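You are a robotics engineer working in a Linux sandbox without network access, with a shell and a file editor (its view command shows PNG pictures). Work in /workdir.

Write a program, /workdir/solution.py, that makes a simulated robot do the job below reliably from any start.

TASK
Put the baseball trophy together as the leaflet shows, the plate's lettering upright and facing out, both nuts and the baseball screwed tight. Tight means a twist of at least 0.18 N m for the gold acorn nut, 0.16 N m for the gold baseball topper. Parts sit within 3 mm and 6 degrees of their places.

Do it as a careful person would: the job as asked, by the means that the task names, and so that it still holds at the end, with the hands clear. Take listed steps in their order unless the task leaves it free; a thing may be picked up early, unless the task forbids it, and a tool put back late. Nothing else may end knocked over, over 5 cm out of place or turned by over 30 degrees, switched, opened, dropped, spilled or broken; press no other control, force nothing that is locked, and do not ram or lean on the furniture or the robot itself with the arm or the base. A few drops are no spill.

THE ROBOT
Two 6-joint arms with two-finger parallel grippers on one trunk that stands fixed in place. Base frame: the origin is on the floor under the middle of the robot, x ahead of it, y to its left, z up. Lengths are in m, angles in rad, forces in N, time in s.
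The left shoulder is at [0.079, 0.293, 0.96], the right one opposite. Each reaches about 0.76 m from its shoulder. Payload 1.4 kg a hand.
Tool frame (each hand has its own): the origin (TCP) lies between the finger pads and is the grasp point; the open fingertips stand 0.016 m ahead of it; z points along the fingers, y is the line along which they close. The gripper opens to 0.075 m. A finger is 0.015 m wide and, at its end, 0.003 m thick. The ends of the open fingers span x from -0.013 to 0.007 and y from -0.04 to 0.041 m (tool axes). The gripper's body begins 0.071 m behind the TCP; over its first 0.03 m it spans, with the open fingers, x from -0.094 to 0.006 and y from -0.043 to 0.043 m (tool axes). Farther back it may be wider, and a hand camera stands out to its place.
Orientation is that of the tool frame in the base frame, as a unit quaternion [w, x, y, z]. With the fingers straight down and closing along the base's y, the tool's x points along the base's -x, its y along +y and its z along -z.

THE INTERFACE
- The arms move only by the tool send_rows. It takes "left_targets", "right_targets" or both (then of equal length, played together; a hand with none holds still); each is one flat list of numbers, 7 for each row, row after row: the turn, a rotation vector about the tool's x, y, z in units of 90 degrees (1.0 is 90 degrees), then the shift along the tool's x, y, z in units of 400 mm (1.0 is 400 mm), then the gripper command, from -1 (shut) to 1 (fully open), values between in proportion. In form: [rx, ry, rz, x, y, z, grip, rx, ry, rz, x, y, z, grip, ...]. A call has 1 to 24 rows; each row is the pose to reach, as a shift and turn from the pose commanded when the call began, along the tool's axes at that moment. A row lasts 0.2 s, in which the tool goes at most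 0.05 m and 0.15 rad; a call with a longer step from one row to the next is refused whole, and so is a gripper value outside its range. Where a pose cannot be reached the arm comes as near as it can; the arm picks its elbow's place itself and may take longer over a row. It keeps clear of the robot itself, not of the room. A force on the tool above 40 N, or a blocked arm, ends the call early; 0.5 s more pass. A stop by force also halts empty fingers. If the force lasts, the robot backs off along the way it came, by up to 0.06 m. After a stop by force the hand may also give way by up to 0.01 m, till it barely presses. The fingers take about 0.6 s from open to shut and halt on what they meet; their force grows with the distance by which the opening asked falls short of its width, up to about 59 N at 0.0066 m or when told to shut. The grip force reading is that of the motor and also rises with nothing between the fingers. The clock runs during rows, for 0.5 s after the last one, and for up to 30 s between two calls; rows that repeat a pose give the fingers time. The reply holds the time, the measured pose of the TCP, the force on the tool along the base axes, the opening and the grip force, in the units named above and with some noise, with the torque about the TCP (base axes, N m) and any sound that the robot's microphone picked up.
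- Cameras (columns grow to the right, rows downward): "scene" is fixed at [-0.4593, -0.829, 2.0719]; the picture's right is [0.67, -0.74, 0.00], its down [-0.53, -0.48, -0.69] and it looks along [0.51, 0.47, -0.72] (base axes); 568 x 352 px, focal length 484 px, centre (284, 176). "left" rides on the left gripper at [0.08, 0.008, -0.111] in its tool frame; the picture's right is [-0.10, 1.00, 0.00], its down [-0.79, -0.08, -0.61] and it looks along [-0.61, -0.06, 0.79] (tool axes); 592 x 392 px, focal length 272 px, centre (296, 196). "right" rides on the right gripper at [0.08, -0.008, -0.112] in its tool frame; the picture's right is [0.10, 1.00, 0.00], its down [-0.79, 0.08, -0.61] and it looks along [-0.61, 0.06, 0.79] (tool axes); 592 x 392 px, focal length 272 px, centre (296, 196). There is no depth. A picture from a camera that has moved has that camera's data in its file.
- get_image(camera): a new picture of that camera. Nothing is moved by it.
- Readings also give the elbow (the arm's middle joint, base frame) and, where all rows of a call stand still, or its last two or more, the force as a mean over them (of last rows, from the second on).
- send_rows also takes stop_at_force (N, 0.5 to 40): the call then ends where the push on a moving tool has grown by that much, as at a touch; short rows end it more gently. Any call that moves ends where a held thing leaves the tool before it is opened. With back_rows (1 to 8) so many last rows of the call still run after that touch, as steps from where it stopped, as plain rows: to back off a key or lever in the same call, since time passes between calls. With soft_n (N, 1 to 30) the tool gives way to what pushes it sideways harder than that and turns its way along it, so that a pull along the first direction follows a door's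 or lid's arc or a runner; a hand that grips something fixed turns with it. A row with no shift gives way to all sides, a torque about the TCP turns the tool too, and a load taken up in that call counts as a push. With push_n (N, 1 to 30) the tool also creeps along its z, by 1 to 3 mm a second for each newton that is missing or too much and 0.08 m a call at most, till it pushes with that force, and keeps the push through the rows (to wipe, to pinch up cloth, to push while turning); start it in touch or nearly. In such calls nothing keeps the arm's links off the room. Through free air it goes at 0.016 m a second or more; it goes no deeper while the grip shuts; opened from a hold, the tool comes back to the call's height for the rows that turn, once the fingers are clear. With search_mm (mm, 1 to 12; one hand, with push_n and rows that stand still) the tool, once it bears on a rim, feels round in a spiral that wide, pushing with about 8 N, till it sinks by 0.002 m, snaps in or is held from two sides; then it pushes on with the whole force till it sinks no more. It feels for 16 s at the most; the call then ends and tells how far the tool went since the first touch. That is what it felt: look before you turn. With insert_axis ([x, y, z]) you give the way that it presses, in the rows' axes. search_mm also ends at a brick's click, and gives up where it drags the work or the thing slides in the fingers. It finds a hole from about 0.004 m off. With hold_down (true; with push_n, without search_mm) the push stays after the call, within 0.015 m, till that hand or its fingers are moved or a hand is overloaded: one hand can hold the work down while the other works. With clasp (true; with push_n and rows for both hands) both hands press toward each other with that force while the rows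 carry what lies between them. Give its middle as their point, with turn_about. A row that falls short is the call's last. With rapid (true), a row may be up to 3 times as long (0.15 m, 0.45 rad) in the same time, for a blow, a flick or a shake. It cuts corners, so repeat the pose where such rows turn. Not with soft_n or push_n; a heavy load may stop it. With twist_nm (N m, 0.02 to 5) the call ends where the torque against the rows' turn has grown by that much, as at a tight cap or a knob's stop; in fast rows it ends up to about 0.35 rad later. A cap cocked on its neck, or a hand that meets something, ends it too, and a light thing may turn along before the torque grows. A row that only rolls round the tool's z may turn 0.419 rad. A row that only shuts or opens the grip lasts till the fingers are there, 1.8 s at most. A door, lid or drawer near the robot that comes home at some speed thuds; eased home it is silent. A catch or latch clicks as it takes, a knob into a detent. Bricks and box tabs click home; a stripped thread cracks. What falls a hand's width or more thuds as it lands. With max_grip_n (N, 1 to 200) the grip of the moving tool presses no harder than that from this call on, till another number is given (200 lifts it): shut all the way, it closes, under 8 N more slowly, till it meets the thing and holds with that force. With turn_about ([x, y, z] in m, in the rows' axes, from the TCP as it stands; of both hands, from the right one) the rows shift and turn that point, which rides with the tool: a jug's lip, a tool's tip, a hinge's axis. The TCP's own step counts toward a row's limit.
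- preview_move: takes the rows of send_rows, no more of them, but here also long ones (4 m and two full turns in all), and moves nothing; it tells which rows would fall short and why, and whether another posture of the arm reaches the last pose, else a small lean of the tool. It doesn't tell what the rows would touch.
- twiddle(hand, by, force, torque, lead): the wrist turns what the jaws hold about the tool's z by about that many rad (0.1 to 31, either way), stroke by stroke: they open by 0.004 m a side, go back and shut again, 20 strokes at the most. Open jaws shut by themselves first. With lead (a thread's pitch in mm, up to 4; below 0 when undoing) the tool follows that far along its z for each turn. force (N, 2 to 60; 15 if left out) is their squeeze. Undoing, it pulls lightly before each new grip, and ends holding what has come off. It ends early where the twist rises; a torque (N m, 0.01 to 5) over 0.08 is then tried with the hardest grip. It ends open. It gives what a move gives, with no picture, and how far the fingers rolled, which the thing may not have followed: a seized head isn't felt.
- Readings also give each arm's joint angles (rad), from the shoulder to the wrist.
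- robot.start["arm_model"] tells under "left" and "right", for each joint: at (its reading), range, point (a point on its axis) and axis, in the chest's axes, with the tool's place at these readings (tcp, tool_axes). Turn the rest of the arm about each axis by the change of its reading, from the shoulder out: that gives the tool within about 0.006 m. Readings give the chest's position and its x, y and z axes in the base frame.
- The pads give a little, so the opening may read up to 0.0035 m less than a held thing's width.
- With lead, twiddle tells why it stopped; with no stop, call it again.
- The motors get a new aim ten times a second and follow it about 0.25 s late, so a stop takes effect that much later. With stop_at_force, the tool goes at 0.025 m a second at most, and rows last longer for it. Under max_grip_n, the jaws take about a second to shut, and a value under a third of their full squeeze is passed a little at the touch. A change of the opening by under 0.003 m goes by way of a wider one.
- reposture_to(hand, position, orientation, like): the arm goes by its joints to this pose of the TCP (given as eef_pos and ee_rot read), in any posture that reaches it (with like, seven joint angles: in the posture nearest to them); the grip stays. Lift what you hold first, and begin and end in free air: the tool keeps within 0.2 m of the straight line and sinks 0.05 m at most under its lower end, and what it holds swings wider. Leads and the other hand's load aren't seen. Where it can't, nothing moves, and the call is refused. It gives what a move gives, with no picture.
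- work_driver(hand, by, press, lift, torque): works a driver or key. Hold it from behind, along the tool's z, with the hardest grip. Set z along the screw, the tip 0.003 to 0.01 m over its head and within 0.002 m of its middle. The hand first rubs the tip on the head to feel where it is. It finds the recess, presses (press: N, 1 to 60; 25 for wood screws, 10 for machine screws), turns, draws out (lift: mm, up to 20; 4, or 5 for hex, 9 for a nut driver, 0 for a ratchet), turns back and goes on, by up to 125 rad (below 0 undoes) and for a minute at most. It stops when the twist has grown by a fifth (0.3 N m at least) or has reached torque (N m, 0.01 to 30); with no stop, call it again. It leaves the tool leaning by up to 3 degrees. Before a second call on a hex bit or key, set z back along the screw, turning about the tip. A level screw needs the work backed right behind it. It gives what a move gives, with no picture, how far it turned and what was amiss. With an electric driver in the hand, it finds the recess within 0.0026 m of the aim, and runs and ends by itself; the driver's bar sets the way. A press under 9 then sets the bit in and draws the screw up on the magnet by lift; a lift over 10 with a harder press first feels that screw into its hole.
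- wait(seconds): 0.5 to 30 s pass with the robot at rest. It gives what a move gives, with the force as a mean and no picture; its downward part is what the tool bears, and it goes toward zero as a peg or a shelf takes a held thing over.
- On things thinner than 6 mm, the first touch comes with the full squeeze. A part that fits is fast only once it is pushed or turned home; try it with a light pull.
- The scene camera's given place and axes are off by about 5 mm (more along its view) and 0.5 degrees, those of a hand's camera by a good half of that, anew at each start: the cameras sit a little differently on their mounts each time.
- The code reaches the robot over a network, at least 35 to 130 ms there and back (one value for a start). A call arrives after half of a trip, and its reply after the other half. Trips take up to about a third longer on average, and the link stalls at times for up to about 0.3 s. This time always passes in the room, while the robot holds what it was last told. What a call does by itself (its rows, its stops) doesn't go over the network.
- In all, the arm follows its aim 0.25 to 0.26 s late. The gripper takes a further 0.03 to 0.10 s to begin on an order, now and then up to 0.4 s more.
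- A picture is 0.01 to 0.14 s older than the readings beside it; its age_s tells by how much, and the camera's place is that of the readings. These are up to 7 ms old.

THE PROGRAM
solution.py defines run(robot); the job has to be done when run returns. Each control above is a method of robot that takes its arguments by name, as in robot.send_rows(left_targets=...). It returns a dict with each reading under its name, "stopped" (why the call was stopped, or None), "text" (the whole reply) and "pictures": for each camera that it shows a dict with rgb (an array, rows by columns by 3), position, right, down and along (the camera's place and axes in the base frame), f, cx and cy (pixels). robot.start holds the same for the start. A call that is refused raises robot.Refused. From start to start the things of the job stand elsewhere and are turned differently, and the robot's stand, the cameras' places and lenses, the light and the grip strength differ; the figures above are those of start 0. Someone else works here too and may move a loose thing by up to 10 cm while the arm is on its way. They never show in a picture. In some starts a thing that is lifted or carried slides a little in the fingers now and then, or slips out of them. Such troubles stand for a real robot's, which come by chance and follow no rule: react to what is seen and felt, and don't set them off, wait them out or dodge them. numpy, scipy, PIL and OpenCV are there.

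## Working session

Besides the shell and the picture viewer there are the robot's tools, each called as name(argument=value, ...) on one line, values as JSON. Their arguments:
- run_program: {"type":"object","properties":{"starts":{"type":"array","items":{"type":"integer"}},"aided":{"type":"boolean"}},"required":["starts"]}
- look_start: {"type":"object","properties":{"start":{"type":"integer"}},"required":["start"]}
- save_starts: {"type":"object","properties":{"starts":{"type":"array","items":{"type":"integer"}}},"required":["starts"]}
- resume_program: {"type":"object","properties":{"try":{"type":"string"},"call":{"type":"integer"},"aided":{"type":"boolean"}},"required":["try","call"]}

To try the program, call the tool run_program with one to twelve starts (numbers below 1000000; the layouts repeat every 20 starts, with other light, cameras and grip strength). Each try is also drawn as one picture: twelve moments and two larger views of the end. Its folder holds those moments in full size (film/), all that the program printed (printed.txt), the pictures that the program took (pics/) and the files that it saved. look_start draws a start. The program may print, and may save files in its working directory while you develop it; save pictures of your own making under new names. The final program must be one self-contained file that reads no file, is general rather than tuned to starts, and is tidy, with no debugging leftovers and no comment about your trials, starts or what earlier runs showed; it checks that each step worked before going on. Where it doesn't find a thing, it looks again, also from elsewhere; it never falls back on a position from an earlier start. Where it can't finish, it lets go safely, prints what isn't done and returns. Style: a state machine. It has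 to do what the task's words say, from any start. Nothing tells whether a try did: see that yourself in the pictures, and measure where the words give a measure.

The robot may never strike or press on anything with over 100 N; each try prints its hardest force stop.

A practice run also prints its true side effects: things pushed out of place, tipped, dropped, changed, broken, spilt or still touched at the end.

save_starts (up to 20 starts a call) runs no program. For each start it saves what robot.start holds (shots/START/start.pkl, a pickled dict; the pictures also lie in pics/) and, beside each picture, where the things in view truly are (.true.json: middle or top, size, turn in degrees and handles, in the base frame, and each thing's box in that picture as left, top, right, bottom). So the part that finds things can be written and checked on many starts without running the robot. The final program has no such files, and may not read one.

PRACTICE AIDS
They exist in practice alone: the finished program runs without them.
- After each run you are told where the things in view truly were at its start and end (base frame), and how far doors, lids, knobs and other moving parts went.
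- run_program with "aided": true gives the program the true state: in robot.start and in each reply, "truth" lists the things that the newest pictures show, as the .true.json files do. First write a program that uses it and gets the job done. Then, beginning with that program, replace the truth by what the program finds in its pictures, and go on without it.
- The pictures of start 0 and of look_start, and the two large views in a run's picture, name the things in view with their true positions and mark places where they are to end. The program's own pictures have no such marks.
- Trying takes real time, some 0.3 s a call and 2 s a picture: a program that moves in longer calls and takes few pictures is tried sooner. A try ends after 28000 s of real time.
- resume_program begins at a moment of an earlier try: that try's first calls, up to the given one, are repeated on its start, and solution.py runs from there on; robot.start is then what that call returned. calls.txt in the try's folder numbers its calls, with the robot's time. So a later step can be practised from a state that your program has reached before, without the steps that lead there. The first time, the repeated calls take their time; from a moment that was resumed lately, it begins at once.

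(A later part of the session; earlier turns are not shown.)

```bash
cd /workdir && cat src/j*.py
```

```text
from i_skills import *
# ------------------------------------------------------------------ the job

PATIENCE, STAMINA = 7, 25  # troubles and moves in one step before the job is given up
DRAGGED = 'base', 'rake'
LEANS = np.array([-8.5, 0, 8.5]) * DEG  # the plate rests upright or against either side of its slot


class Job(Hands):
    """The state machine: each state is a method that returns the next one."""

    def __init__(self, robot):
        super().__init__(robot)
        self.mishaps = Trouble, robot.Refused, ValueError, cv2.error  # the last two if a picture or a plan is empty
        self.mounted, self.done, self.troubles, self.moves = {}, set(), Counter(), Counter()
        self.thing = self.plan = self.then = self.site = self.far = self.course = None
        self.state = self.survey

    def advance(self):
        try:
            self.state = self.state()
        except self.mishaps as mishap:
            print(f'Trouble: {mishap}')
            if self.state == self.fetch:
                self.plan.arm.shun(self.plan.tool)
            self.troubles[self.step()] += 1
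            self.state = self.recover if self.troubles[self.step()] < PATIENCE else self.give_up

    def step(self):
        return next((step for step in STEPS if step not in self.done), None)

    def survey(self):
        """Looks over the whole table with both hands."""
        for arm, place in itertools.product(self.arms, OUTLOOKS):
            self.travel(arm, outlook(arm, *place))
            self.watch(arm)
        return self.choose

    def search(self):
        """Looks round till nothing is missing and all is where it is thought to be."""
        if not self.look_until(lambda: not self.world.missing() and not self.world.doubts(), self.world.leads):
            for thing in set(self.world.doubts()) & set(self.world.loose()):
                self.world.forget(thing)
            lost = self.world.missing() + [thing.kind for thing in self.world.doubts()]
            raise Trouble(f'the {lost[0]} is not to be seen')
        return self.choose

    def choose(self):
        """Decides what to do next."""
        step = self.step()
        if step is None:
            return self.inspect
        if self.world.missing() or self.world.doubts():
            return self.search
        if any(arm.held for arm in self.arms):
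            # One more try with the same grasp; then the part is put down to be taken afresh.
            again, self.then = self.then == self.mount or step.kind == self.thing.kind == 'plate', self.stow
            return self.mount if again else self.stow
        base = self.world.one('base')
        if self.site is not None or not self.workable(base.pose()):
            return self.relocate
        if step in self.mounted:
            return self.straighten if step == PLATE and self.tipped() else self.confirm
        if self.world.one('slab').parent is None:
            # What is out of reach has to be raked nearer while the slab is still free.
            for thing in self.world.loose():
                if thing.kind in ROUND and step.kind in (thing.kind, 'slab') and beyond_reach(self.arms, thing):
                    with suppress(Trouble):
                        return self.gather(thing)
        takers = self.takers(base.pose(), step)
        parts = [thing for thing in self.world.all(step.kind) if thing not in self.mounted.values()]
        parts.sort(key=lambda thing: min(norm(thing.place()[:2] - arm.chain.shoulder) for arm in takers))
        for thing in parts:
            plan = mounting(takers, thing, step, base.pose(), self.room(thing))
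            if plan:
                return self.order(thing, plan, self.mount)
        if step.kind == 'plate':
            return self.arrange(parts[0], lambda room: mounting(takers, parts[0], step, base.pose(), room), self.mount)
        return self.shift(parts[0], takers, [])

    def takers(self, base, step):
        return [arm for arm in self.arms if step.kind == 'plate' or rod_strain(arm, base, step) < np.inf]

    def users(self, thing):
        """The arms that may have to mount a part."""
        base = self.world.one('base').pose() if self.site is None else self.site
        return {arm for step in STEPS if step.kind == thing.kind for arm in self.takers(base, step)} or self.arms

    def workable(self, site):
        """Tells if the steps that remain can be done with the base at this site."""
        if not all(self.takers(site, step) for step in STEPS if step not in self.done):
            return False
        room = Room(self.world.all('block'), [skin_of([('base', site)])])
        return PLATE in self.mounted or bool(mounting(self.arms, self.world.one('plate'), PLATE, site, room))

    def relocate(self):
        """Picks a site for the base within the arms' upright reach, and clears the way there."""
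        base, plate = self.world.one('base'), self.world.one('plate')
        pulls = holder_grasps(self.world, self.arms, base)
        fixed = self.room(*self.world.stack(base), *self.world.loose())
        if self.site is None or not hauling(pulls, base, self.site, fixed):
            plate_grasps = [] if PLATE in self.mounted else holder_grasps(self.world, self.arms, plate)
            options = (plan.goal for plan in sites(self.world, self.arms, pulls, plate_grasps)[:40])
            options = (site for site in options if hauling(pulls, base, site, fixed) and self.workable(site))
            self.site = next(options, None)
        if self.site is None:
            raise Trouble('there is no site for the base')
        return self.arrange(base, lambda room: hauling(pulls, base, self.site, room), self.haul)

    def gather(self, far):
        """Orders the slab to be laid ready for raking a far part."""
        slab = self.world.one('slab')

        def planner(room):
            self.far, self.course = far, raking(self.world, self.arms, far, room)
            if not self.course:
                return None
            plan = moving(self.arms, slab, [(0, self.course.goal[0] @ spin(turn)) for turn in (0, np.pi)], room)
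            return plan and plan._replace(sweep=plan.sweep + self.course.sweep)

        try:
            return self.arrange(slab, planner, self.lay_ready, pushed=[far])
        except Trouble:
            if not self.course or norm(slab.place()[:2] - self.course.arm.chain.shoulder) < 0.55:
                raise
            return self.shift(slab, [self.course.arm], [])

    def arrange(self, thing, planner, then, sweep=(), waiting=(), pushed=()):
        """Orders a move of a thing or, where other parts are in its way, first that of one of those."""
        stack = [*self.world.stack(thing), *pushed]
        loose = [other for other in self.world.loose() if other not in (*waiting, *pushed)]
        plan = planner(self.room(*stack))
        if plan:
            return self.order(thing, plan, then)
        plan = planner(self.room(*stack, *loose))
        if not plan:
            raise Trouble(f'the {thing.kind} is out of reach')
        blocker = min((other for other in loose if other is not thing), key=lambda other: Room([other]).gap(plan.sweep))
        return self.shift(blocker, self.users(blocker), [*sweep, *plan.sweep], [*waiting, thing])

    def shift(self, thing, takers, sweep, waiting=()):
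        return self.arrange(thing, lambda room: ferrying(self.world, self.arms, thing, takers, sweep, room),
                            self.ferry, sweep, waiting)

    def order(self, thing, plan, then):
        self.thing, self.plan, self.then = thing, plan, then
        thing.hold = 'rake' if then == self.rake else thing.kind
        self.moves[self.step()] += 1
        return self.fetch if self.moves[self.step()] < STAMINA else self.give_up

    def fetch(self):
        """Takes hold of the thing that is to be moved."""
        self.take(self.plan.arm, self.thing, self.plan.tool)
        if self.thing.hold not in DRAGGED:
            self.lift(self.plan.arm)
        return self.then

    def haul(self):
        """Slides the base to its site by its holder."""
        arm, path = self.plan.arm, path_to(standing(self.thing.pose()), self.site)
        way = between(path[0], self.site)[:3]
        arm.brace(DRAG_FORCE * way / norm(way))
        self.drag(arm, [pose @ inv(path[0]) @ arm.pose(arm.goal) for pose in path[1:]])
        self.watch(arm, self.thing)
        self.site = None
        return self.choose

    def lay_ready(self):
        """Puts the slab down where its course as a rake begins, to take it again by its end."""
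        arm, start = self.plan.arm, self.course.goal[0]
        self.set_down(arm, self.plan.goal)
        turn = np.pi * round(heading(inv(start) @ self.thing.pose()) / np.pi)
        tool = self.thing.pose() @ spin(turn) @ inv(start) @ self.course.tool
        return self.order(self.thing, self.course._replace(tool=tool), self.rake)

    def rake(self):
        """Slides the slab along its course, after which the far part has to be found anew."""
        course = self.course
        self.world.forget(self.far)
        self.drag(course.arm, [pose @ inv(course.goal[0]) @ course.tool for pose in course.goal[1:]])
        return self.choose

    def ferry(self):
        self.set_down(self.plan.arm, self.plan.goal)
        return self.choose

    def stow(self):
        """Puts the held part down at the best free place."""
        arm, thing = self.plan.arm, self.thing
        goals = spots(self.world, thing, arm, self.users(thing), [])
        plan = placing(arm, thing, goals, (0, BACK_OFF), self.room(thing), need=0)
        if not plan:
            raise Trouble(f'there is no place to put the {thing.kind} down')
        self.set_down(arm, plan.goal)
        return self.choose

    def mount(self):
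        """Brings the held part onto its rod or into its slot."""
        arm, step, base = self.plan.arm, self.step(), self.world.one('base')
        plan = seating(arm, self.thing, step, base.pose(), self.room(self.thing), need=0)
        if not plan:
            raise Trouble(f'the {step.kind} cannot be brought to its place as it is held')
        low, high = heights(step)
        self.travel(arm, raised(plan.tool, high + 0.006))
        self.thread(arm, step, heading(inv(base.pose()) @ plan.goal))
        self.mounted[step] = self.thing
        self.sink(arm, self.over_seat(self.thing, step)[2] - low + 0.003)
        if step.kind in THREADS:
            self.stroke(arm, np.r_[self.seat(step)[:2, 3], arm.pose(arm.goal)[2, 3]], [])
        return self.release

    def release(self):
        """Leaves the held part to settle in its place."""
        step, base = self.step(), self.world.one('base')
        turn = np.pi * round(heading(inv(base.pose()) @ self.thing.pose()) / np.pi)
        self.touched()
        doubt = SEATED * (8 if step.kind == 'plate' else 3)
        self.let_go(self.plan.arm, raised(self.seat(step, turn), THREADS.get(step.kind, 0)), base, doubt)
        return self.confirm

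    def seated(self, step, leeway=0.0):
        """Tells if the last picture shows a step's part in its place, or up to leeway over it."""
        thing = self.mounted[step]
        if step == PLATE:
            if self.world.share(thing) < 0.4:
                poses = [self.seat(step) @ frame(axes=rot([angle, 0, 0])) for angle in LEANS]
                self.world.reconsider(self.active, thing, poses, 3 * SEATED)
            if self.world.share(thing) < 0.4 or self.world.doubt(thing)[2] > 0.8 * MM:
                return False  # its height can be told only from a view of its face
        off = self.over_seat(thing, step)
        return self.world.sees(thing) and norm(off[:2]) < 0.0035 and -0.003 < off[2] < leeway + 0.0028

    def tipped(self):
        """The side to which the plate has tipped in its slot: 1 is the back, -1 the front and 0 neither."""
        top = apply(inv(self.seat(PLATE)) @ self.mounted[PLATE].pose(), (0, 0, 0.04))
        return np.sign(top[1]) * (abs(top[1]) > 0.003)

    def unseated(self, steps, leeway=0.0):
        """Looks at the parts of these steps till each has shown in its place; returns the steps left over."""
        left = list(steps)

        def all_seen():
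            left[:] = [step for step in left if not self.seated(step, leeway)]
            return not left

        self.look_until(all_seen, lambda: Room([self.mounted[left[0]]]).points)
        return left

    def confirm(self):
        """Checks that the part last put on sits in its place; if not, it has to be found and put on again."""
        step = self.step()
        if self.unseated([step], THREADS.get(step.kind, 0)):
            thing = self.mounted.pop(step)
            if step.kind != 'plate':
                self.world.forget(thing)
            raise Trouble(f'the {step.kind} is not in its place')
        if step == PLATE and self.tipped():
            raise Trouble('the plate leans in its slot')
        if step.kind in THREADS:
            return self.tighten
        self.done.add(step)
        return self.choose

    def straighten(self):
        """Pushes the plate upright again."""
        plate = self.mounted[PLATE]
        plan = nudging(self.arms, self.seat(PLATE), self.tipped(), self.room(plate))
        if not plan:
            raise Trouble('the plate is out of reach')
        self.nudge(plan.arm, plan.tool, plan.goal)
        self.world.put(plate, self.seat(PLATE), plate.parent, 3 * SEATED)
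        return self.confirm

    def tighten(self):
        """Screws the part last put on tight."""
        step, base = self.step(), self.world.one('base').pose()
        self.screw(min(self.arms, key=lambda arm: rod_strain(arm, base, step)), self.mounted[step], step)
        if self.unseated([step]):
            raise Trouble(f'the {step.kind} is tight before it is down')
        self.done.add(step)
        return self.choose

    def recover(self):
        """Gets the hand clear after a trouble, with its part if that is still in the fingers."""
        arm, thing, step = self.active, self.active.held, self.step()
        if not thing:
            arm.grip(max(arm.opening, min(OPEN, arm.gap + 0.02)))
        elif thing.hold in DRAGGED:
            self.let_go(arm, standing(thing.pose()), None, STANDING)
        elif self.mounted.get(step) is thing or (not arm.feels(thing) and self.at_entry(thing, step)):
            self.mounted[step] = thing
            return self.release
        elif not arm.feels(thing):
            self.world.forget(thing)
            arm.held = None
            arm.grip(wide(thing.kind))
        if self.room(arm.held).clearance(bodies(arm, arm.q, arm.gap, arm.held)) < 0.015:
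            self.rise(arm, 0.04)
        return self.search

    def at_entry(self, thing, step):
        off = self.over_seat(thing, step)
        return thing.kind == step.kind and norm(off[:2]) < 0.005 and off[2] < heights(step)[1] + 0.02

    def inspect(self):
        """Looks the trophy over and takes the hands away."""
        unseen = ', '.join(step.kind for step in self.unseated(STEPS))
        if self.tipped():
            self.done.remove(PLATE)
            raise Trouble('the plate has tipped in its slot')
        self.park(self.active)
        print(f'Not seen in its place: {unseen}' if unseen else 'The trophy is together.')

    def give_up(self):
        """Lets go safely, takes the hands away and tells what is not done."""
        with suppress(*self.mishaps):
            if self.recover() == self.release:
                self.release()
            elif any(arm.held for arm in self.arms):
                self.stow()
        for arm in sorted(self.arms, key=lambda arm: arm is not self.active):
            with suppress(*self.mishaps):
                if arm.held:
                    self.sink(arm, apply(arm.held.pose(), CORNERS[arm.held.kind])[:, 2].min() - TOP)
            with suppress(*self.mishaps):
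                if arm.held:
                    self.let_go(arm, arm.held.pose(), None, STANDING)
                self.park(arm)
        print('Not done: ' + (', '.join(step.kind for step in STEPS if step not in self.done) or 'the last look'))


def run(robot):
    job = Job(robot)
    while job.state:
        job.advance()
```

```bash
cd /workdir && cat src/h*.py
```

```text
from g_sight import *
# ----------------------------------------------------------------- planning

# The leaflet's steps: the place of each part on the base, and the height at which it enters.
Step = namedtuple('Step', 'kind place entry')
STEPS = [Step('plate', (0, -30.3, 26), 34)] + [
    Step(kind, (x, 9.5, height), 151)
    for kind, height, xs in (('ring', 24, both(62)), ('column', 40, both(62)), ('slab', 125, [0]),
                             ('nut', 137, both(62)), ('topper', 137, [0])) for x in xs]
PLATE = STEPS[0]
HOVER, BACK_OFF = 0.006, 0.05
NEAR = 0.66  # up to this distance from a shoulder, any part can be taken

# A plan takes a thing with the tool at one pose and brings it to goal; sweep is the room that needs.
Plan = namedtuple('Plan', 'cost arm tool goal sweep', defaults=(None, []))


def wide(kind):
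    """The opening with which the fingers come to a part."""
    return min(OPEN, (HOLDS[kind].width + (16 if kind == 'base' else 24)) * MM)


def seat_on(base, step, turn=0.0):
    return base @ frame(np.array(step.place) * MM) @ spin(turn)


def heights(step):
    """How far over its place a part is let go and is lined up; a ring slides down the rest of its rod."""
    return {'ring': 0.058, **THREADS}.get(step.kind, 0), (step.entry - step.place[2]) * MM + HOVER


def strain(arm, tool):
    """What a pose costs: more near a joint's stop, full stretch or a grasp that failed, endless out of reach."""
    q = arm.solve(tool)
    if arm.chain.margin(q) < 0.05 or q[2] < 0.45:
        return np.inf
    return (0.25 * q[5] ** 2 + 2 * max(0, 0.9 - q[2]) + 2 * max(0, 0.2 - arm.chain.margin(q))
            + sum(abs(q - shunned).max() < 0.2 for shunned in arm.shunned))


def passing(plan, room, tools, opening, load=None, need=0.004):
    """The plan with the hand passing these poses, and the cost of the lack of room there."""
    sweep, least = [], 1.0
    for tool in tools:
        q = plan.arm.solve(tool)
        parts = q is not None and bodies(plan.arm, q, opening, load)
        least = min(least, room.clearance(parts, touching=True)) if parts else -1
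        if least < need:
            return plan._replace(cost=np.inf)
        sweep += parts
    return plan._replace(cost=plan.cost + 40 * max(0, need + 0.015 - least), sweep=plan.sweep + sweep)


def cheapest(options, checked=lambda plan: plan, patience=8):
    """The plan with the least cost, checking the options in their order and only as far as needed."""
    best = Plan(np.inf, None, None)
    for option in sorted(options, key=lambda plan: plan.cost):
        if option.cost >= best.cost or not patience:
            break
        option = checked(option)
        best = min(best, option, key=lambda plan: plan.cost)
        patience -= option.cost < np.inf
    return best if best.cost < np.inf else None


def vantage(world, arms, active, targets):
    """A pose high over the table from which a hand's camera has a good view of the targets."""
    things = [thing for thing in world.things if thing.parent not in arms]
    room, view, plans, targets = Room(things), copy.copy(world.view), [], CHANCE.choice(targets, 200)
    for _ in range(2000):
        arm, (yaw, slant, distance) = CHANCE.choice(arms), CHANCE.uniform((-2.2, 5 * DEG, 0.25), (2.2, 65 * DEG, 0.6))
        eye = apply(frame(CHANCE.choice(targets)) @ pointing(yaw, slant), (0, 0, -distance))
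        tool = frame(eye) @ pointing(yaw, slant - 22 * DEG) @ frame(-arm.mount[:3, 3])
        reach = norm(tool[:2, 3] - arm.chain.shoulder)
        if tool[0, 3] < 0.28 or tool[2, 3] < TOP + 0.2 or reach > 0.5 or strain(arm, tool) > 1.2:
            continue
        parts = bodies(arm, arm.solve(tool), arm.gap, arm.held)
        if room.clearance(parts) < 0.03:
            continue
        view.pose = tool @ arm.mount
        pixels, depth = view.project(targets)
        hand = [Thing(*part) for part in parts if part.kind not in ('camera', 'wrist')]
        shown = view.within(pixels, 40) & (view.cast(things + hand, pixels)[0] > depth - 0.004)
        worth = (shown * np.minimum(1, 0.3 / norm(targets - eye))).sum()
        plans.append(Plan(-worth * CHANCE.uniform(0.6, 1) * (1 + 0.2 * (arm is active)), arm, tool))
        if len(plans) == 30:
            break
    return cheapest(plans)


def grip_on(hold, yaw, tilt, skew=0, along=0):
    """Where the tool is on a part that it holds; the angles are in degrees."""
    place = frame((np.array(hold.place) + (along, 0, skew / 3.5)) * MM, rot([skew * DEG, 0, 0]))
    return place @ pointing(yaw * DEG, tilt * DEG) @ frame((-4 * MM * np.sin(tilt * DEG), 0, -hold.depth * MM))


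def grasps(arms, thing, upright=False):
    """The ways within reach to hold a standing part."""
    if thing.kind in ('plate', 'base'):
        # The palm has to pass the rods; on the base it may help to close the fingers askew.
        tilts = [sign * tilt for sign in (1, -1) for tilt in (15, 30, 34, 38, 42, 46, 50)]
        ways = (0, 180), tilts, (0, 5, 10) if thing.kind == 'base' else [0], range(-24, 25, 6)
    else:
        ways = range(0, 360, 15), [0] if upright else (0, 15, 25, 33, 40, 46, 52, 58, 64), [0], [0]
    for yaw, tilt, skew, along in itertools.product(*ways):
        tool = thing.pose() @ grip_on(HOLDS[thing.kind], yaw, tilt, skew, along)
        for arm in arms:
            cost = strain(arm, tool)
            if cost < np.inf:
                cost = (cost + strain(arm, raised(tool, BACK_OFF))) / 2
                yield Plan(cost + abs(tilt) / 30 + skew / 3 + abs(along) / 40, arm, tool)


def approached(plan, kind, room):
    return passing(plan, room, [raised(plan.tool, height) for height in (0, 0.025, BACK_OFF)], wide(kind))


def placing(arm, load, goals, span, room, need=0.004):
    """The best of the goals, each with its cost, to lower a held part to; span is the heights over it."""
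    options = []
    for cost, goal in goals:
        tool = goal @ inv(load.local)
        cost += strain(arm, raised(tool, span[1] + 0.006))
        if cost < np.inf:
            options.append(Plan(cost + strain(arm, raised(tool, span[0])), arm, tool, goal))
    return cheapest(options, lambda plan: passing(
        plan, room, [raised(plan.tool, height + 0.002) for height in span], wide(load.kind), need=need), patience=4)


def seating(arm, load, step, base, room, need=0.004):
    """The best turn in which to bring a held part to its place, the camera in front if it can be."""
    turns = np.array({'plate': [0], 'slab': [0, 180]}.get(step.kind, range(0, 360, 15))) * DEG
    goals = [seat_on(base, step, turn) for turn in turns]
    costs = [0.3 * abs(wrap(heading(inv(base) @ goal @ inv(load.local)) + np.pi / 2)) for goal in goals]
    return placing(arm, load, zip(costs, goals), heights(step), room, need)


def carrying(options, thing, room, lowering, patience=8):
    """The best of these grasps, given how to plan the lowering of the part."""
    def checked(plan):
        plan = approached(plan, thing.kind, room)
        end = plan.cost < np.inf and lowering(plan.arm, Load(thing.kind, inv(plan.tool) @ thing.pose()))
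        if not end:
            return plan._replace(cost=np.inf)
        return plan._replace(cost=plan.cost + end.cost, goal=end.goal, sweep=plan.sweep + end.sweep)
    return cheapest(options, checked, patience)


def mounting(arms, thing, step, base, room):
    """The best way to take a part from where it is straight to its place on the base."""
    return carrying(grasps(arms, thing, upright=True), thing, room,
                    lambda arm, load: seating(arm, load, step, base, room))


def moving(arms, thing, goals, room, patience=8):
    """The best way to take a part from where it is to one of these goals on the table."""
    return carrying(grasps(arms, thing), thing, room,
                    lambda arm, load: placing(arm, load, goals, (0, BACK_OFF), room), patience)


def on_grid(values, points):
    cells = np.rint((points[..., :2] - GRID[0, 0, :2]) / CELL).astype(int)
    return values[tuple(np.moveaxis(np.clip(cells, 0, np.array(values.shape) - 1), -1, 0))]


def spots(world, thing, arm, takers, sweep):
    """Free places on the table for a part, with their costs, best within the upright reach of a taker."""
    taken = Room([other for other in world.things if other is not thing], [skin_of(sweep)]).points
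    taken, rim = cKDTree(taken[taken[:, 2] < TOP + 0.11, :2]), world.table()
    cells = GRID[::2, ::2].reshape(-1, 3)
    cells = cells[(on_grid(world.votes, cells) > 0) & (norm(cells[:, :2] - arm.chain.shoulder) < 0.62)]
    cells = cells[norm(cells - thing.place()) > 0.03]
    reach = np.min([norm(cells[:, :2] - taker.chain.shoulder) for taker in takers], 0)
    costs = (8 * np.maximum(0, reach - 0.41) + 2 * (reach > 0.455) + 10 * np.maximum(0, 0.32 - cells[:, 0])
             + norm(cells - thing.place()))
    long, found = thing.kind == 'slab', []
    radius = 0.036 if long else norm(CORNERS[thing.kind][:, :2]).max()
    for turn in np.arange(0, 360, 30) * DEG:
        discs = cells[:, None] + np.linspace(-0.06, 0.06, 5)[:, None] * spin(turn)[:3, 0] * long
        gap, edge = taken.query(discs[..., :2])[0].min(1) - radius, on_grid(rim, discs).min(1) - radius
        total = costs + 20 * np.maximum(0, 0.06 - gap) + 20 * np.maximum(0, 0.05 - edge)
        total[(gap < 0.025) | (edge < 0.02)] = np.inf
        found += [(total[i], frame(cells[i]) @ spin(turn)) for i in np.argsort(total)[:30] if total[i] < np.inf]
    return found


def ferrying(world, arms, thing, takers, sweep, room):
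    """The best way to move a part to a free place that is clear of sweep."""
    plans = []
    for arm in arms:
        goals = spots(world, thing, arm, takers, sweep)
        plans.append(goals and moving([arm], thing, goals, room, patience=3))
    return cheapest(filter(None, plans))


def beyond_reach(arms, thing):
    """Tells if no hand could take a part that stood a little further away than this one."""
    outward = min((thing.place()[:2] - arm.chain.shoulder for arm in arms), key=norm)
    further = Thing(thing.kind, frame((*0.015 * outward, 0)) @ thing.pose())
    return norm(outward) > NEAR and not cheapest(
        grasps(arms, further), lambda plan: approached(plan, thing.kind, Room([])))


def courses(arm, thing):
    """Ways for the slab: out beside a far part, along an arc that sweeps the part nearer, and back."""
    outward = thing.place()[:2] - arm.chain.shoulder
    beside = 0.04 + SHAPES[thing.kind][0].corners[:, 0].max()
    for side, angle, radius in itertools.product((1, -1), np.arange(15, 41, 5) * DEG, (0.25, 0.35, 0.5)):
        pivot = frame(thing.place()) @ spin(np.arctan2(outward[1], outward[0]) - side * angle) @ frame((-radius, 0, 0))
        arc = [pivot @ spin(-side * length / radius) @ frame((radius, 0, 0)) for length in np.arange(0, 0.3, 0.02)]
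        arc = arc[:2 + sum(norm(pose[:2, 3] - arm.chain.shoulder) > NEAR for pose in arc)]
        yield ([arc[0] @ frame((-back, side * beside, 0)) for back in np.linspace(0.2, 0.08, 5)]
               + [pose @ frame((-0.055, side * beside, 0)) for pose in arc]
               + [arc[-1] @ frame((-back, side * (beside + 0.015), 0)) for back in (0.06, 0.09, 0.12)])


def raking(world, arms, thing, room):
    """The best way to rake a far part nearer with the slab; its goal is the poses that the slab goes through."""
    rim, options = world.table(), []
    for arm, tilt in itertools.product(arms, (34, 40, 46)):
        grip = grip_on(HOLDS['rake'], 0, tilt)
        for course in courses(arm, thing):
            edge = on_grid(rim, np.array([apply(pose, SHAPES['slab'][0].corners) for pose in course])).min()
            cost = max(strain(arm, pose @ grip) for pose in course) + len(course) / 10 + 40 * max(0, 0.05 - edge)
            options += [Plan(cost, arm, course[0] @ grip, course)] * int(edge > 0.01)

    def checked(plan):
        load = Load('slab', inv(plan.tool) @ plan.goal[0])
        return passing(approached(plan, 'rake', room), room, [pose @ inv(load.local) for pose in plan.goal], OPEN, load)
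    return cheapest(options, checked, patience=4)


def nudging(arms, seat, side, room):
    """The best way to push the plate upright from one side with shut fingers; goal is where the push ends."""
    corners = np.vstack([SHAPES[kind][0].corners for kind in ('left finger', 'right finger')])
    tips = np.vstack([np.linspace(a, b, 20) for a, b in itertools.combinations(corners, 2)])
    options = []
    for yaw, tilt, roll in itertools.product(range(60, 121, 15), range(30, 51, 4), (-105, -90, -75, 75, 90, 105)):
        attitude = pointing(yaw * DEG, tilt * DEG, roll * DEG)  # from the front, under the slab
        points = apply(attitude, tips)
        edge = points[:, 2].min() + 0.008  # the fingers reach this far below the plate's top
        touch = min(points[points[:, 2] < edge], key=lambda point: side * point[1])
        for arm, along in itertools.product(arms, (-0.022, 0, 0.022)):
            goal = seat @ frame((along - touch[0], side * 0.002 - touch[1], 0.04 - edge)) @ attitude
            options.append(Plan(strain(arm, goal) + tilt / 100, arm, frame(side * 0.011 * seat[:3, 1]) @ goal, goal))
    return cheapest(options, patience=40, checked=lambda plan: passing(
        plan, room, [plan.tool @ frame((0, 0, -back)) for back in (0, 0.012, 0.025)], 0))


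def plumb(arm, place, roll=0.0):
    """The tool pointing straight down at a place, rolled from where its wrist is straight."""
    return frame(place) @ pointing(np.arctan2(*(place[:2] - arm.chain.shoulder)[::-1]), 0, roll)


def rod_strain(arm, base, step):
    """What it costs an arm to work straight down on a step's place."""
    return strain(arm, plumb(arm, seat_on(base, step)[:3, 3] + (0, 0, heights(step)[1] + 0.068)))


def holder_grasps(world, arms, thing):
    """The grasps on the holder or on the plate with which the palm clears the rods, one for each attitude."""
    base = world.one('base')
    pose = base.pose() if thing is base else thing.pose() @ inv(seat_on(np.eye(4), PLATE))
    points = apply(inv(base.pose()), Room([one for one in world.stack(base) if one.kind != 'plate']).points)
    own, best = Room([], [apply(pose, points[points[:, 2] > 0.036])]), {}
    for plan in sorted(grasps(arms, thing), key=lambda plan: plan.cost):
        key = plan.arm, tuple(np.round(plan.tool[:3, :3].ravel(), 2))
        if key not in best and plan.cost < np.inf:
            plan = approached(plan, thing.kind, own)
            if plan.cost < np.inf:
                best[key] = plan._replace(sweep=[])
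    return list(best.values())


def path_to(start, site):
    change = between(start, site)
    return [nudged(start, change * share) for share in np.linspace(0, 1, int(norm(change[:3]) / 0.03) + 2)]


def hauling(options, base, site, room):
    """The best of these grasps to slide the base to a site."""
    def checked(plan):
        load = Load('base', inv(plan.tool) @ base.pose())
        tools = [pose @ inv(load.local) for pose in path_to(base.pose(), site)]
        cost = plan.cost + max(strain(plan.arm, tool) for tool in tools + [raised(tools[-1], 0.04)])
        return passing(plan._replace(cost=cost, goal=site), room, tools[1:], wide('base'), load, need=0.012)
    return cheapest(options, lambda plan: checked(approached(plan, 'base', room)))


def sites(world, arms, pulls, plate_grasps):
    """Places for the base from which the arms can do the rest, with their costs, the best first."""
    base, plate, rim, found = world.one('base'), world.one('plate'), world.table(), []
    others = [thing for thing in world.things if thing.parent is None and thing is not base]
    outlines = [apply(thing.pose(), SKINS[thing.kind][SKINS[thing.kind][:, 2] < 0.003]) for thing in others]
    owners, outlines = np.repeat(np.arange(len(others)), list(map(len, outlines))), np.vstack(outlines)
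    tolls = np.array([np.inf if thing.kind == 'block' else 0.6 for thing in others])
    cells = GRID[::2, ::2].reshape(-1, 3)
    for turn in np.arange(-20, 31, 10) * DEG:
        axes = spin(heading(base.pose()) + turn)
        rods = cells[:, None] + apply(axes, [np.array(step.place) * MM for step in STEPS[1:3]])
        reach = np.min([norm(rods[..., :2] - arm.chain.shoulder) for arm in arms], 0).max(1)
        edge = on_grid(rim, cells[:, None] + apply(axes, SHAPES['base'][0].corners)).min(1)
        costs = (20 * np.maximum(0, reach - 0.36) + 20 * np.maximum(0, 0.34 - rods[..., 0].min(1))
                 + 20 * np.maximum(0, 0.03 - edge) + 2 * norm(cells - base.place()) + abs(turn))
        for i in np.flatnonzero((reach < 0.41) & (edge > 0.012) & (rods[..., 0].min(1) > 0.29)):
            site = frame(cells[i]) @ axes
            swept = np.any([(abs(apply(inv(pose), outlines)[:, :2]) < (0.11, 0.057)).all(1)
                            for pose in path_to(base.pose(), site)[1:]], 0)
            found.append(Plan(costs[i] + tolls[np.unique(owners[swept])].sum(), None, None, site))

    def least(plans, move):
        return min((plan.cost + strain(plan.arm, move @ plan.tool) for plan in plans), default=np.inf)

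    def checked(plan):
        cost = plan.cost + least(pulls, plan.goal @ inv(base.pose()))
        if plate.parent is not base:
            cost += least(plate_grasps, raised(seat_on(plan.goal, PLATE), 0.02) @ inv(plate.pose()))
        return plan._replace(cost=cost)
    found = sorted(found, key=lambda plan: plan.cost)[:300]
    return sorted((plan for plan in map(checked, found) if plan.cost < np.inf), key=lambda plan: plan.cost)
```

```bash
cd /workdir && cat src/g*.py src/f*.py src/e*.py
```

```text
from f_plan import *
# ------------------------------------------------------------------ looking

CELL = 0.01
GRID = np.stack(np.meshgrid(np.arange(0.1, 1, CELL), np.arange(-0.9, 0.9, CELL), TOP, indexing='ij'), -1)[:, :, 0]
IN_BLOCK = frame((0, 0, 4 * MM))
SEATED = np.array([0.4 * MM] * 3 + [0.5 * DEG] * 3)
PUT_DOWN = STANDING * [0.1, 0.1, 1, 1, 1, 0.2]


class Sight(World):
    """Keeps the world up to date from the pictures, and finds what is missing in it."""

    def __init__(self, arms):
        super().__init__(arms)
        self.votes = np.zeros(GRID.shape[:2])  # above zero where the table top has been seen
        self.unseen = np.ones(GRID.shape[:2])  # where a missing thing may be
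        self.tuned, self.fingers_seen = set(), {arm: 0 for arm in arms}
        self.view, self.hand, self.shares = None, [], {}  # of the last picture

    def all(self, kind):
        return [thing for thing in self.things if thing.kind == kind]

    def one(self, kind):
        if not self.all(kind):
            raise Trouble(f'the {kind} is not where it was')
        return self.all(kind)[0]

    def missing(self):
        return [kind for kind, count in COUNTS.items() if len(self.all(kind)) < count]

    def stack(self, thing):
        """A thing with all that it carries."""
        return [thing] + [other for other in self.things if other.parent is thing]

    def loose(self):
        return [thing for thing in self.things if thing.parent is None and thing.kind not in ('base', 'block')]

    def doubts(self):
        return [thing for thing in self.things if thing.doubted and thing.parent is None]

    def forget(self, thing):
        self.things = [other for other in self.things if other not in self.stack(thing)]
        self.unseen += 0.2 + np.exp(-(norm(GRID[..., :2] - thing.place()[:2]) / 0.15) ** 2)

    def leads(self):
        """Points worth looking at: things in doubt, or else table within reach that has not shown bare of late."""
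        if self.doubts():
            return Room(self.doubts()).points
        reach = np.min([norm(GRID[..., :2] - arm.chain.shoulder) for arm in self.arms], 0)
        taken = cKDTree(Room(self.things).points[:, :2]).query(GRID[..., :2])[0] < 0.012
        weights = ((self.unseen * (self.table() > CELL) * ~taken + 1e-6) * (reach < 0.8)).ravel()
        return CHANCE.choice(GRID.reshape(-1, 3), 300, p=weights / weights.sum())

    def look(self, arm):
        """Takes a picture and brings the world up to date with it."""
        self.view, self.hand = View(arm.picture()), arm.hand()
        self.age(arm)
        for thing in self.things:
            if thing.parent is None:
                self.loosen(thing.slot, STANDING * [0.003, 0.003, 0, 0, 0, 0.003])
        if self.fingers_seen[arm] < 4 and arm.gap > 0.07:
            self.fingers_seen[arm] += np.count_nonzero([*self.fit(arm, self.view, self.hand, self.hand).values()]) == 2
        self.shares = self.fit(arm, self.view, self.things + self.hand, self.things, rough=arm not in self.tuned)
        if self.shares.get(arm.held, 1) < 0.55:
            self.jostle(arm.held, 3 * MM, 6 * DEG)
            self.refit(arm, arm.held)
        if any(self.shares.get(base, 0) > 0.5 for base in self.all('base')):
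            self.tuned.add(arm)
        if arm in self.tuned:
            self.chart()
            for thing in [thing for thing in self.shares if thing.parent is None]:
                thing.doubted = self.share(thing) < (0.5 if thing.kind in ROUND else 0.3)
                if thing.doubted and thing.kind == 'base':
                    self.trace(arm, thing)
                elif thing.doubted and self.vacant(thing):
                    self.forget(thing)
        if arm in self.tuned or not self.all('base'):
            self.discover(arm)

    def refit(self, arm, thing):
        self.shares.update(dict.fromkeys(self.stack(thing), 0))
        self.shares.update(self.fit(arm, self.view, self.things + self.hand, self.stack(thing)))

    def reconsider(self, arm, thing, poses, doubt):
        """Moves a carried thing to the one of these poses that the last picture bears out, if any does."""
        former, things, scores = thing.local, self.things + self.hand, []
        for pose in poses:
            thing.local = inv(thing.parent.pose()) @ pose
            edges = self.view.outline(things)
            edges = rows_of(edges, edges['thing'] == things.index(thing))
            scores.append(self.view.best_shift(edges, 2)[1] if len(edges['pixel']) >= 20 else 0)
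        thing.local = former
        if max(scores) > 0.4:
            self.put(thing, poses[np.argmax(scores)], thing.parent, doubt)
            self.refit(arm, thing)

    def share(self, thing):
        """How much of its outline, or of that of a part on it, the last picture has where expected."""
        return max(self.shares.get(one, 0) for one in self.stack(thing))

    def sees(self, thing):
        """Tells if the last picture shows a thing where it should be, by its outline or else by its colour."""
        if thing not in self.things:
            return False
        enough = {'plate': 0.65, 'base': 1}.get(thing.kind, 0.87)
        return self.share(thing) > 0.3 or self.view.presence(thing, self.things + self.hand) > enough

    def vacant(self, thing):
        """Tells if the picture shows the bare table where a thing should be."""
        shown = (self.view.mask(thing.pieces, thing.pose()) > 0) & ~self.view.cover(self.hand)
        return shown.any() and self.view.maps[TABLE][shown].mean() > 0.6

    def chart(self):
        """Notes where the last picture shows the bare table; from low down, its edge would pass for the top."""
        view = self.view
        pixels, depth = view.project(GRID)
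        hidden = view.cover(self.things + self.hand)[view.cells(pixels)]
        shown = view.within(pixels) & (depth > 0) & (depth < 0.8) & ~hidden
        bare = view.read(view.maps, TABLE, pixels) > 0.8
        self.unseen[shown] *= np.where(bare, 0.01, 0.8)[shown]
        if view.pose[2, 3] > TOP + 0.2:
            self.votes[shown] += np.where(bare, 1, -1.5)[shown]

    def trace(self, arm, base):
        """Looks for the base, with all that is on it, round about where it was."""
        view, stack, pose = self.view, self.stack(base), base.pose()
        edges = view.outline(stack)
        edges = rows_of(edges, np.flatnonzero(edges['colour'] != STEEL)[::len(edges['pixel']) // 120 + 1])
        if len(edges['pixel']) < 60 or not view.within(view.project(apply(pose, base.pieces[0].corners))[0]).all():
            return
        points = np.array([apply(inv(pose) @ stack[i].pose(), at) for i, at in zip(edges['thing'], edges['point'])])
        steps = np.arange(-30, 31) * 0.004
        shifts, tries = np.array(list(itertools.product(steps, steps, [0]))), []
        for turn in np.arange(-8, 9) * 4 * DEG:
            scores = view.agreement(edges, view.project(apply(pose @ spin(turn), points) + shifts[:, None])[0], 4, 5)
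            tries.append((scores.max(), frame(shifts[scores.argmax()]) @ pose @ spin(turn)))
        score, found = max(tries, key=lambda one: one[0])
        if score > max(0.5, view.agreement(edges, edges['pixel'], 4, 5) + 0.15):
            self.put(base, found, None, PUT_DOWN)
            self.refit(arm, base)
            base.doubted = self.share(base) < 0.3

    def discover(self, arm):
        """Adds missing things, and moves those that show up in a new place."""
        view = self.view
        for colour in (STONE, WOOD, RED, GOLD):
            lost, kinds = self.doubts(), [kind for kind in COUNTS if SHAPES[kind][0].colour == colour]
            if not set(kinds) & {*self.missing(), *(thing.kind for thing in lost)}:
                continue
            sure = [thing for thing in self.things if thing not in lost and thing.parent not in lost]
            known = view.cover(sure)
            free = ~known & ~view.cover(self.hand) & (view.over_table | (colour != STONE))
            for blob in view.blobs(colour, free, known):
                open_ = free & (view.maps[GOLD] + view.maps[DARK] < 0.5) | (blob > 0) if colour == WOOD else free
                match = max((view.match(blob, open_, kind, np.eye(4)) for kind in kinds), key=lambda one: one.score)
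                if match.score < 0.7 or not match.plain or not (arm in self.tuned or match.kind == 'base'):
                    continue
                if Room(sure).gap([(match.kind, match.pose)]) < -0.003:
                    continue
                stale = [thing for thing in self.all(match.kind) if thing in lost and thing.doubted]
                if stale:
                    self.admit(arm, min(stale, key=lambda thing: norm(thing.place() - match.pose[:3, 3])), match.pose)
                elif match.kind in self.missing():
                    self.admit(arm, Thing(match.kind), match.pose)

    def admit(self, arm, thing, pose):
        """Puts a thing at a pose where a patch suggests it, if its outline bears that out."""
        view, things, former = self.view, list(self.things), thing.local
        if thing.kind == 'base':
            pose = max(pose, pose @ spin(np.pi), key=lambda one: view.share(DARK, thing.pieces[1], one))
            if view.share(DARK, thing.pieces[1], pose) < 0.3:
                return
        if thing.kind == 'block' and pose[0, 1] < 0:
            pose = pose @ spin(np.pi)
        for other in self.loose():
            if other.doubted and other is not thing and Room([other]).gap([(thing.kind, pose)]) < 0:
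                self.forget(other)
        self.put(thing, pose, None, STANDING)
        if thing.kind == 'block' and not self.all('plate'):
            self.put(Thing('plate'), pose @ IN_BLOCK, thing, SEATED)
        self.refit(arm, thing)
        if self.shares[thing] < (0.6 if thing.kind in ROUND else 0.4):
            self.things, thing.doubted = things, True
            thing.local, self.shares[thing] = pose if former is None else former, 0
        elif thing.kind == 'base':
            self.tuned.add(arm)

    def table(self):
        """For each cell, how far it is from the table's rim."""
        solid = cv2.morphologyEx(np.pad(self.votes > 0, 30).astype(np.uint8), cv2.MORPH_OPEN, np.ones((3, 3)))
        solid = cv2.morphologyEx(solid, cv2.MORPH_CLOSE, np.ones((27, 27)))
        return cv2.distanceTransform(solid, cv2.DIST_L2, 5)[30:-30, 30:-30] * CELL - CELL / 2
from e_arm import *
# -------------------------------------------------------------- free space

SKINS = {kind: np.vstack([piece.skin() for piece in pieces]) for kind, pieces in SHAPES.items()}
CORNERS = {kind: np.vstack([piece.faces.reshape(-1, 3) for piece in pieces]) for kind, pieces in SHAPES.items()}
STAND_FRONT, STAND_TOP = 0.185, 0.92  # the hands keep out of the robot's own stand

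Body = namedtuple('Body', 'kind pose')
Load = namedtuple('Load', 'kind local')


def bodies(arm, q, opening, load=None):
    """Wrist, hand and load at these joint angles."""
    tool = arm.pose(q)
    parts = [('palm', np.eye(4)), ('camera', np.eye(4)),
             ('wrist', frame(arm.chain.wrist) @ spin(-arm.chain.senses[5] * q[5])),
             ('left finger', frame((0, opening / 2, 0))), ('right finger', frame((0, -opening / 2, 0)))]
    return [Body(kind, tool @ local) for kind, local in parts + ([(load.kind, load.local)] if load else [])]


def skin_of(parts):
    return np.vstack([np.zeros((0, 3))] + [apply(pose, SKINS[kind]) for kind, pose in parts])


class Room:
    """Tells how much room a hand has among the things on the table."""

    def __init__(self, things, points=()):
        self.points = np.vstack([skin_of((thing.kind, thing.pose()) for thing in things), *points])

    def gap(self, parts, most=0.03):
        """The distance from bodies to the nearest thing, up to most."""
        least = most
        for kind, pose in parts:
            for piece in SHAPES[kind]:
                offsets = self.points - apply(pose, piece.middle)
                near = self.points[np.einsum('ij,ij->i', offsets, offsets) < (piece.radius + least) ** 2]
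                if len(near):
                    outside = apply(inv(pose), near) @ piece.planes[:, :3].T + piece.planes[:, 3]
                    least = min(least, outside.max(1).min())
        return least

    def clearance(self, parts, touching=False):
        """The gap to things, table and stand; with touching, fingers and load may meet the table."""
        least = self.gap(parts)
        for kind, pose in parts:
            corners = apply(pose, CORNERS[kind])
            least = min(least, np.maximum(corners[:, 0] - STAND_FRONT, corners[:, 2] - STAND_TOP).min() + 0.02)
            if not touching or kind in ('palm', 'camera', 'wrist'):
                least = min(least, corners[:, 2].min() - TOP)
        return least

    def route(self, arm, goal):
        """A path of joint angles on which hand and load touch nothing."""
        def room_at(q):
            opening = arm.gap if arm.held else max(arm.gap, arm.opening)
            return self.clearance(bodies(arm, q, opening, arm.held)) if arm.chain.margin(q) > 0.02 else -1

        def stretch(a, b):
            step = between(arm.pose(a), arm.pose(b))
            return list(np.linspace(a, b, int(max(norm(step[:3]) / 0.025, abs(b - a).max() / 0.1)) + 2)[1:])

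        def free(q, need):
            place = arm.pose(q)[:3, 3]
            return room_at(q) >= min(need, *(room + 8 * need * norm(place - end) for room, end in zip(tight, places)))

        def lifted(q, height):
            pose = raised(arm.pose(q), height)
            inward = np.r_[arm.chain.shoulder - pose[:2, 3], 0]
            for share in np.arange(0, 0.4, 0.03):
                above = arm.solve(frame(inward * share) @ pose)
                if arm.chain.margin(above) > 0.04:
                    return above
            return q

        ends = arm.goal, goal
        places, tight = [arm.pose(q)[:3, 3] for q in ends], [room_at(q) - 0.003 for q in ends]
        levels = max(place[2] for place in places) + np.arange(0, 0.2, 0.03)
        detours = [[]] + [[lifted(q, level - place[2]) for q, place in zip(ends, places)] for level in levels]
        swerves = [[a, (a + b) / 2 + CHANCE.normal(0, 0.25, 6), b] for a, b in detours[1:] for _ in range(10)]
        for need, choices in ((0.025, detours), (0.014, detours), (0.02, swerves), (0.006, detours + swerves)):
            for vias in choices:
                stops = [ends[0], *vias, goal]
                legs = [stretch(a, b) for a, b in zip(stops, stops[1:])]
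                if all(free(q, need) for leg in legs for q in leg):
                    return [q for leg in legs for q in leg + leg[-1:]]
        raise Trouble(f'the {arm.side} arm finds no free way')
from d_world import *
# ------------------------------------------------------------------- motion

LAG = np.array([5.3, 13, 9, 6.5, 9, 6.5]) * MM + SLACK  # how far friction keeps a joint behind its aim
STIFFNESS = np.array([80, 80, 80, 12, 12, 12])  # N m per rad
OPEN = 0.075
SLAB_WEIGHT = 3


class Arm(ArmModel):
    """Moves one arm to true poses, making up for the friction in its joints."""

    def __init__(self, robot, side):
        super().__init__(robot.start, side)
        self.robot, self.held, self.opening, self.parked = robot, None, OPEN, False
        self.aim, self.goal, self.way, self.trim = self.q, self.q, np.zeros(6), np.zeros(6)
        self.idle = [0.05]  # readings of the torque while the wrist turned freely
        self.shunned = []

    def read(self, reply):
        w, *xyz = reply[self.side + '_ee_rot']
        q = self.chain.inverse(frame(reply[self.side + '_eef_pos'], Rotation.from_quat([*xyz, w]).as_matrix()))
        self.q = np.array(reply[self.side + '_joint angles'])[Chain.JOINTS] if q is None else q
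        self.sense, self.gap = np.tanh((self.aim - self.q) / 0.003), reply[self.side + '_finger_gap']
        return reply

    def picture(self):
        picture = self.robot.get_image(camera=self.side)['pictures'][self.side]
        q = self.chain.inverse(self.camera_as_read(picture) @ inv(self.given_mount))
        self.q = self.q if q is None else q
        return picture

    def send(self, aims, **options):
        """Commands these joint angles, one row each or more where the step is too long."""
        rows, last = [], self.aim
        for aim in aims:
            step = between(self.chain.forward(last), self.chain.forward(aim))
            count = int(max(norm(step[:3]) / 0.04, norm(step[3:]) / 0.145, abs(aim - last).max() / 0.15)) + 1
            rows += list(np.linspace(last, aim, count + 1)[1:])
            last = aim
        for first in range(0, len(rows), 24):
            back, targets = inv(self.chain.forward(self.aim)), []
            for self.aim in rows[first:first + 24]:
                step = back @ self.chain.forward(self.aim)
                targets += [*rotvec(step) / (np.pi / 2), *step[:3, 3] / 0.4, 2 * self.opening / OPEN - 1]
            reply = self.read(self.robot.send_rows(**{self.side + '_targets': list(map(float, targets))}, **options))
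            if reply['stopped'] or any('reach' in key or 'short' in key for key in reply):
                self.resume()
                raise (Resisted if 'torque' in str(reply['stopped']) else Trouble)(f'the {self.side} arm was held up')
        return reply

    def resume(self):
        """Makes the arm's present pose its command, after a call that ended elsewhere."""
        pose = self.chain.forward(self.q)
        *xyz, w = Rotation.from_matrix(pose[:3, :3]).as_quat()
        self.aim = self.q
        self.aim_at_rest()
        self.read(self.robot.reposture_to(hand=self.side, position=pose[:3, 3].tolist(), orientation=[w, *xyz],
                                          like=np.insert(self.q, 2, 0).tolist()))

    def angles(self, pose):
        q = self.solve(pose)
        if self.chain.margin(q) < 0.02:
            raise Trouble(f'the {self.side} arm cannot reach that far')
        return q

    def follow(self, path, **options):
        """Leads the links along a path of joint angles."""
        aims, turned = [], self.goal
        for self.goal in path:
            moving = abs(self.goal - turned) > 0.002
            self.way = np.where(moving, np.sign(self.goal - turned), self.way)
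            turned = np.where(moving, self.goal, turned)
            aims.append(self.goal + self.way * LAG + self.trim)
        return self.send(aims + aims[-1:], **options)

    def line(self, pose, step=0.012):
        """Goes straight to a pose, by step in each row."""
        start = self.pose(self.goal)
        change = between(start, pose)
        count = int(max(norm(change[:3]) / step, norm(change[3:]) / 0.06)) + 1
        return self.follow([self.angles(nudged(start, change * (i + 1) / count)) for i in range(count)])

    def creep(self, place, tolerance, steps):
        """Moves on by a part of what the hand is short of a place, step by step, till it is within tolerance."""
        for _ in range(steps):
            miss = place - self.pose()[:3, 3]
            if norm(miss) > tolerance:
                self.line(frame(0.6 * miss) @ self.pose(self.goal), 0.003)

    def error(self):
        """How far each link is short of its goal."""
        return self.goal - self.q + SLACK * self.sense

    def settle(self, pose, tolerance):
        """Comes exactly to a pose, each joint from the side that it needs to go on downward."""
        self.goal = self.angles(pose)
        ahead = self.angles(raised(pose, -0.015)) - self.goal
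        self.way = np.where(abs(ahead) > 0.002, np.sign(ahead), np.where(self.way, self.way, 1))
        for _ in range(3):
            aim = self.goal + self.way * LAG + self.trim
            back = aim - self.way * (2 * LAG + 0.012)
            self.send([back, back, back, (aim + back) / 2, (5 * aim + back) / 6, aim, aim])
            if norm(between(self.pose(), pose)[:3] * [1, 1, 0.5]) < tolerance:
                break
            self.trim = np.clip(self.trim + 0.6 * self.error(), -0.05, 0.05)

    def brace(self, force):
        """Leads the soft joints by as much as they give when the tool exerts a force."""
        wrench = np.r_[force, np.cross(self.pose()[:3, 3], force)]
        self.trim = wrench @ self.chain.twists(self.q) / STIFFNESS

    def bear(self):
        """Leads the joints only by what they give under the held part; all but the slab are light."""
        self.brace((0, 0, SLAB_WEIGHT if self.held and self.held.kind == 'slab' else 0))

    def relax(self):
        """Stays where the hand is and stops pushing."""
        self.aim_at_rest()
        self.send([self.q] * 2)

    def aim_at_rest(self):
        self.goal, self.way, self.trim = self.q, np.zeros(6), np.zeros(6)

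    def grip(self, opening):
        self.opening = opening
        self.send([self.aim] * 3)

    def shun(self, tool):
        """Notes a grasp that did not work out."""
        q = self.solve(tool)
        if q is not None:
            self.shunned.append(q)

    def feels(self, thing):
        """Tells if the fingers are as far apart as a thing is wide."""
        width = HOLDS[thing.hold].width * MM
        return max(width - 0.0045, width / 3) < self.gap < width + 0.003
```

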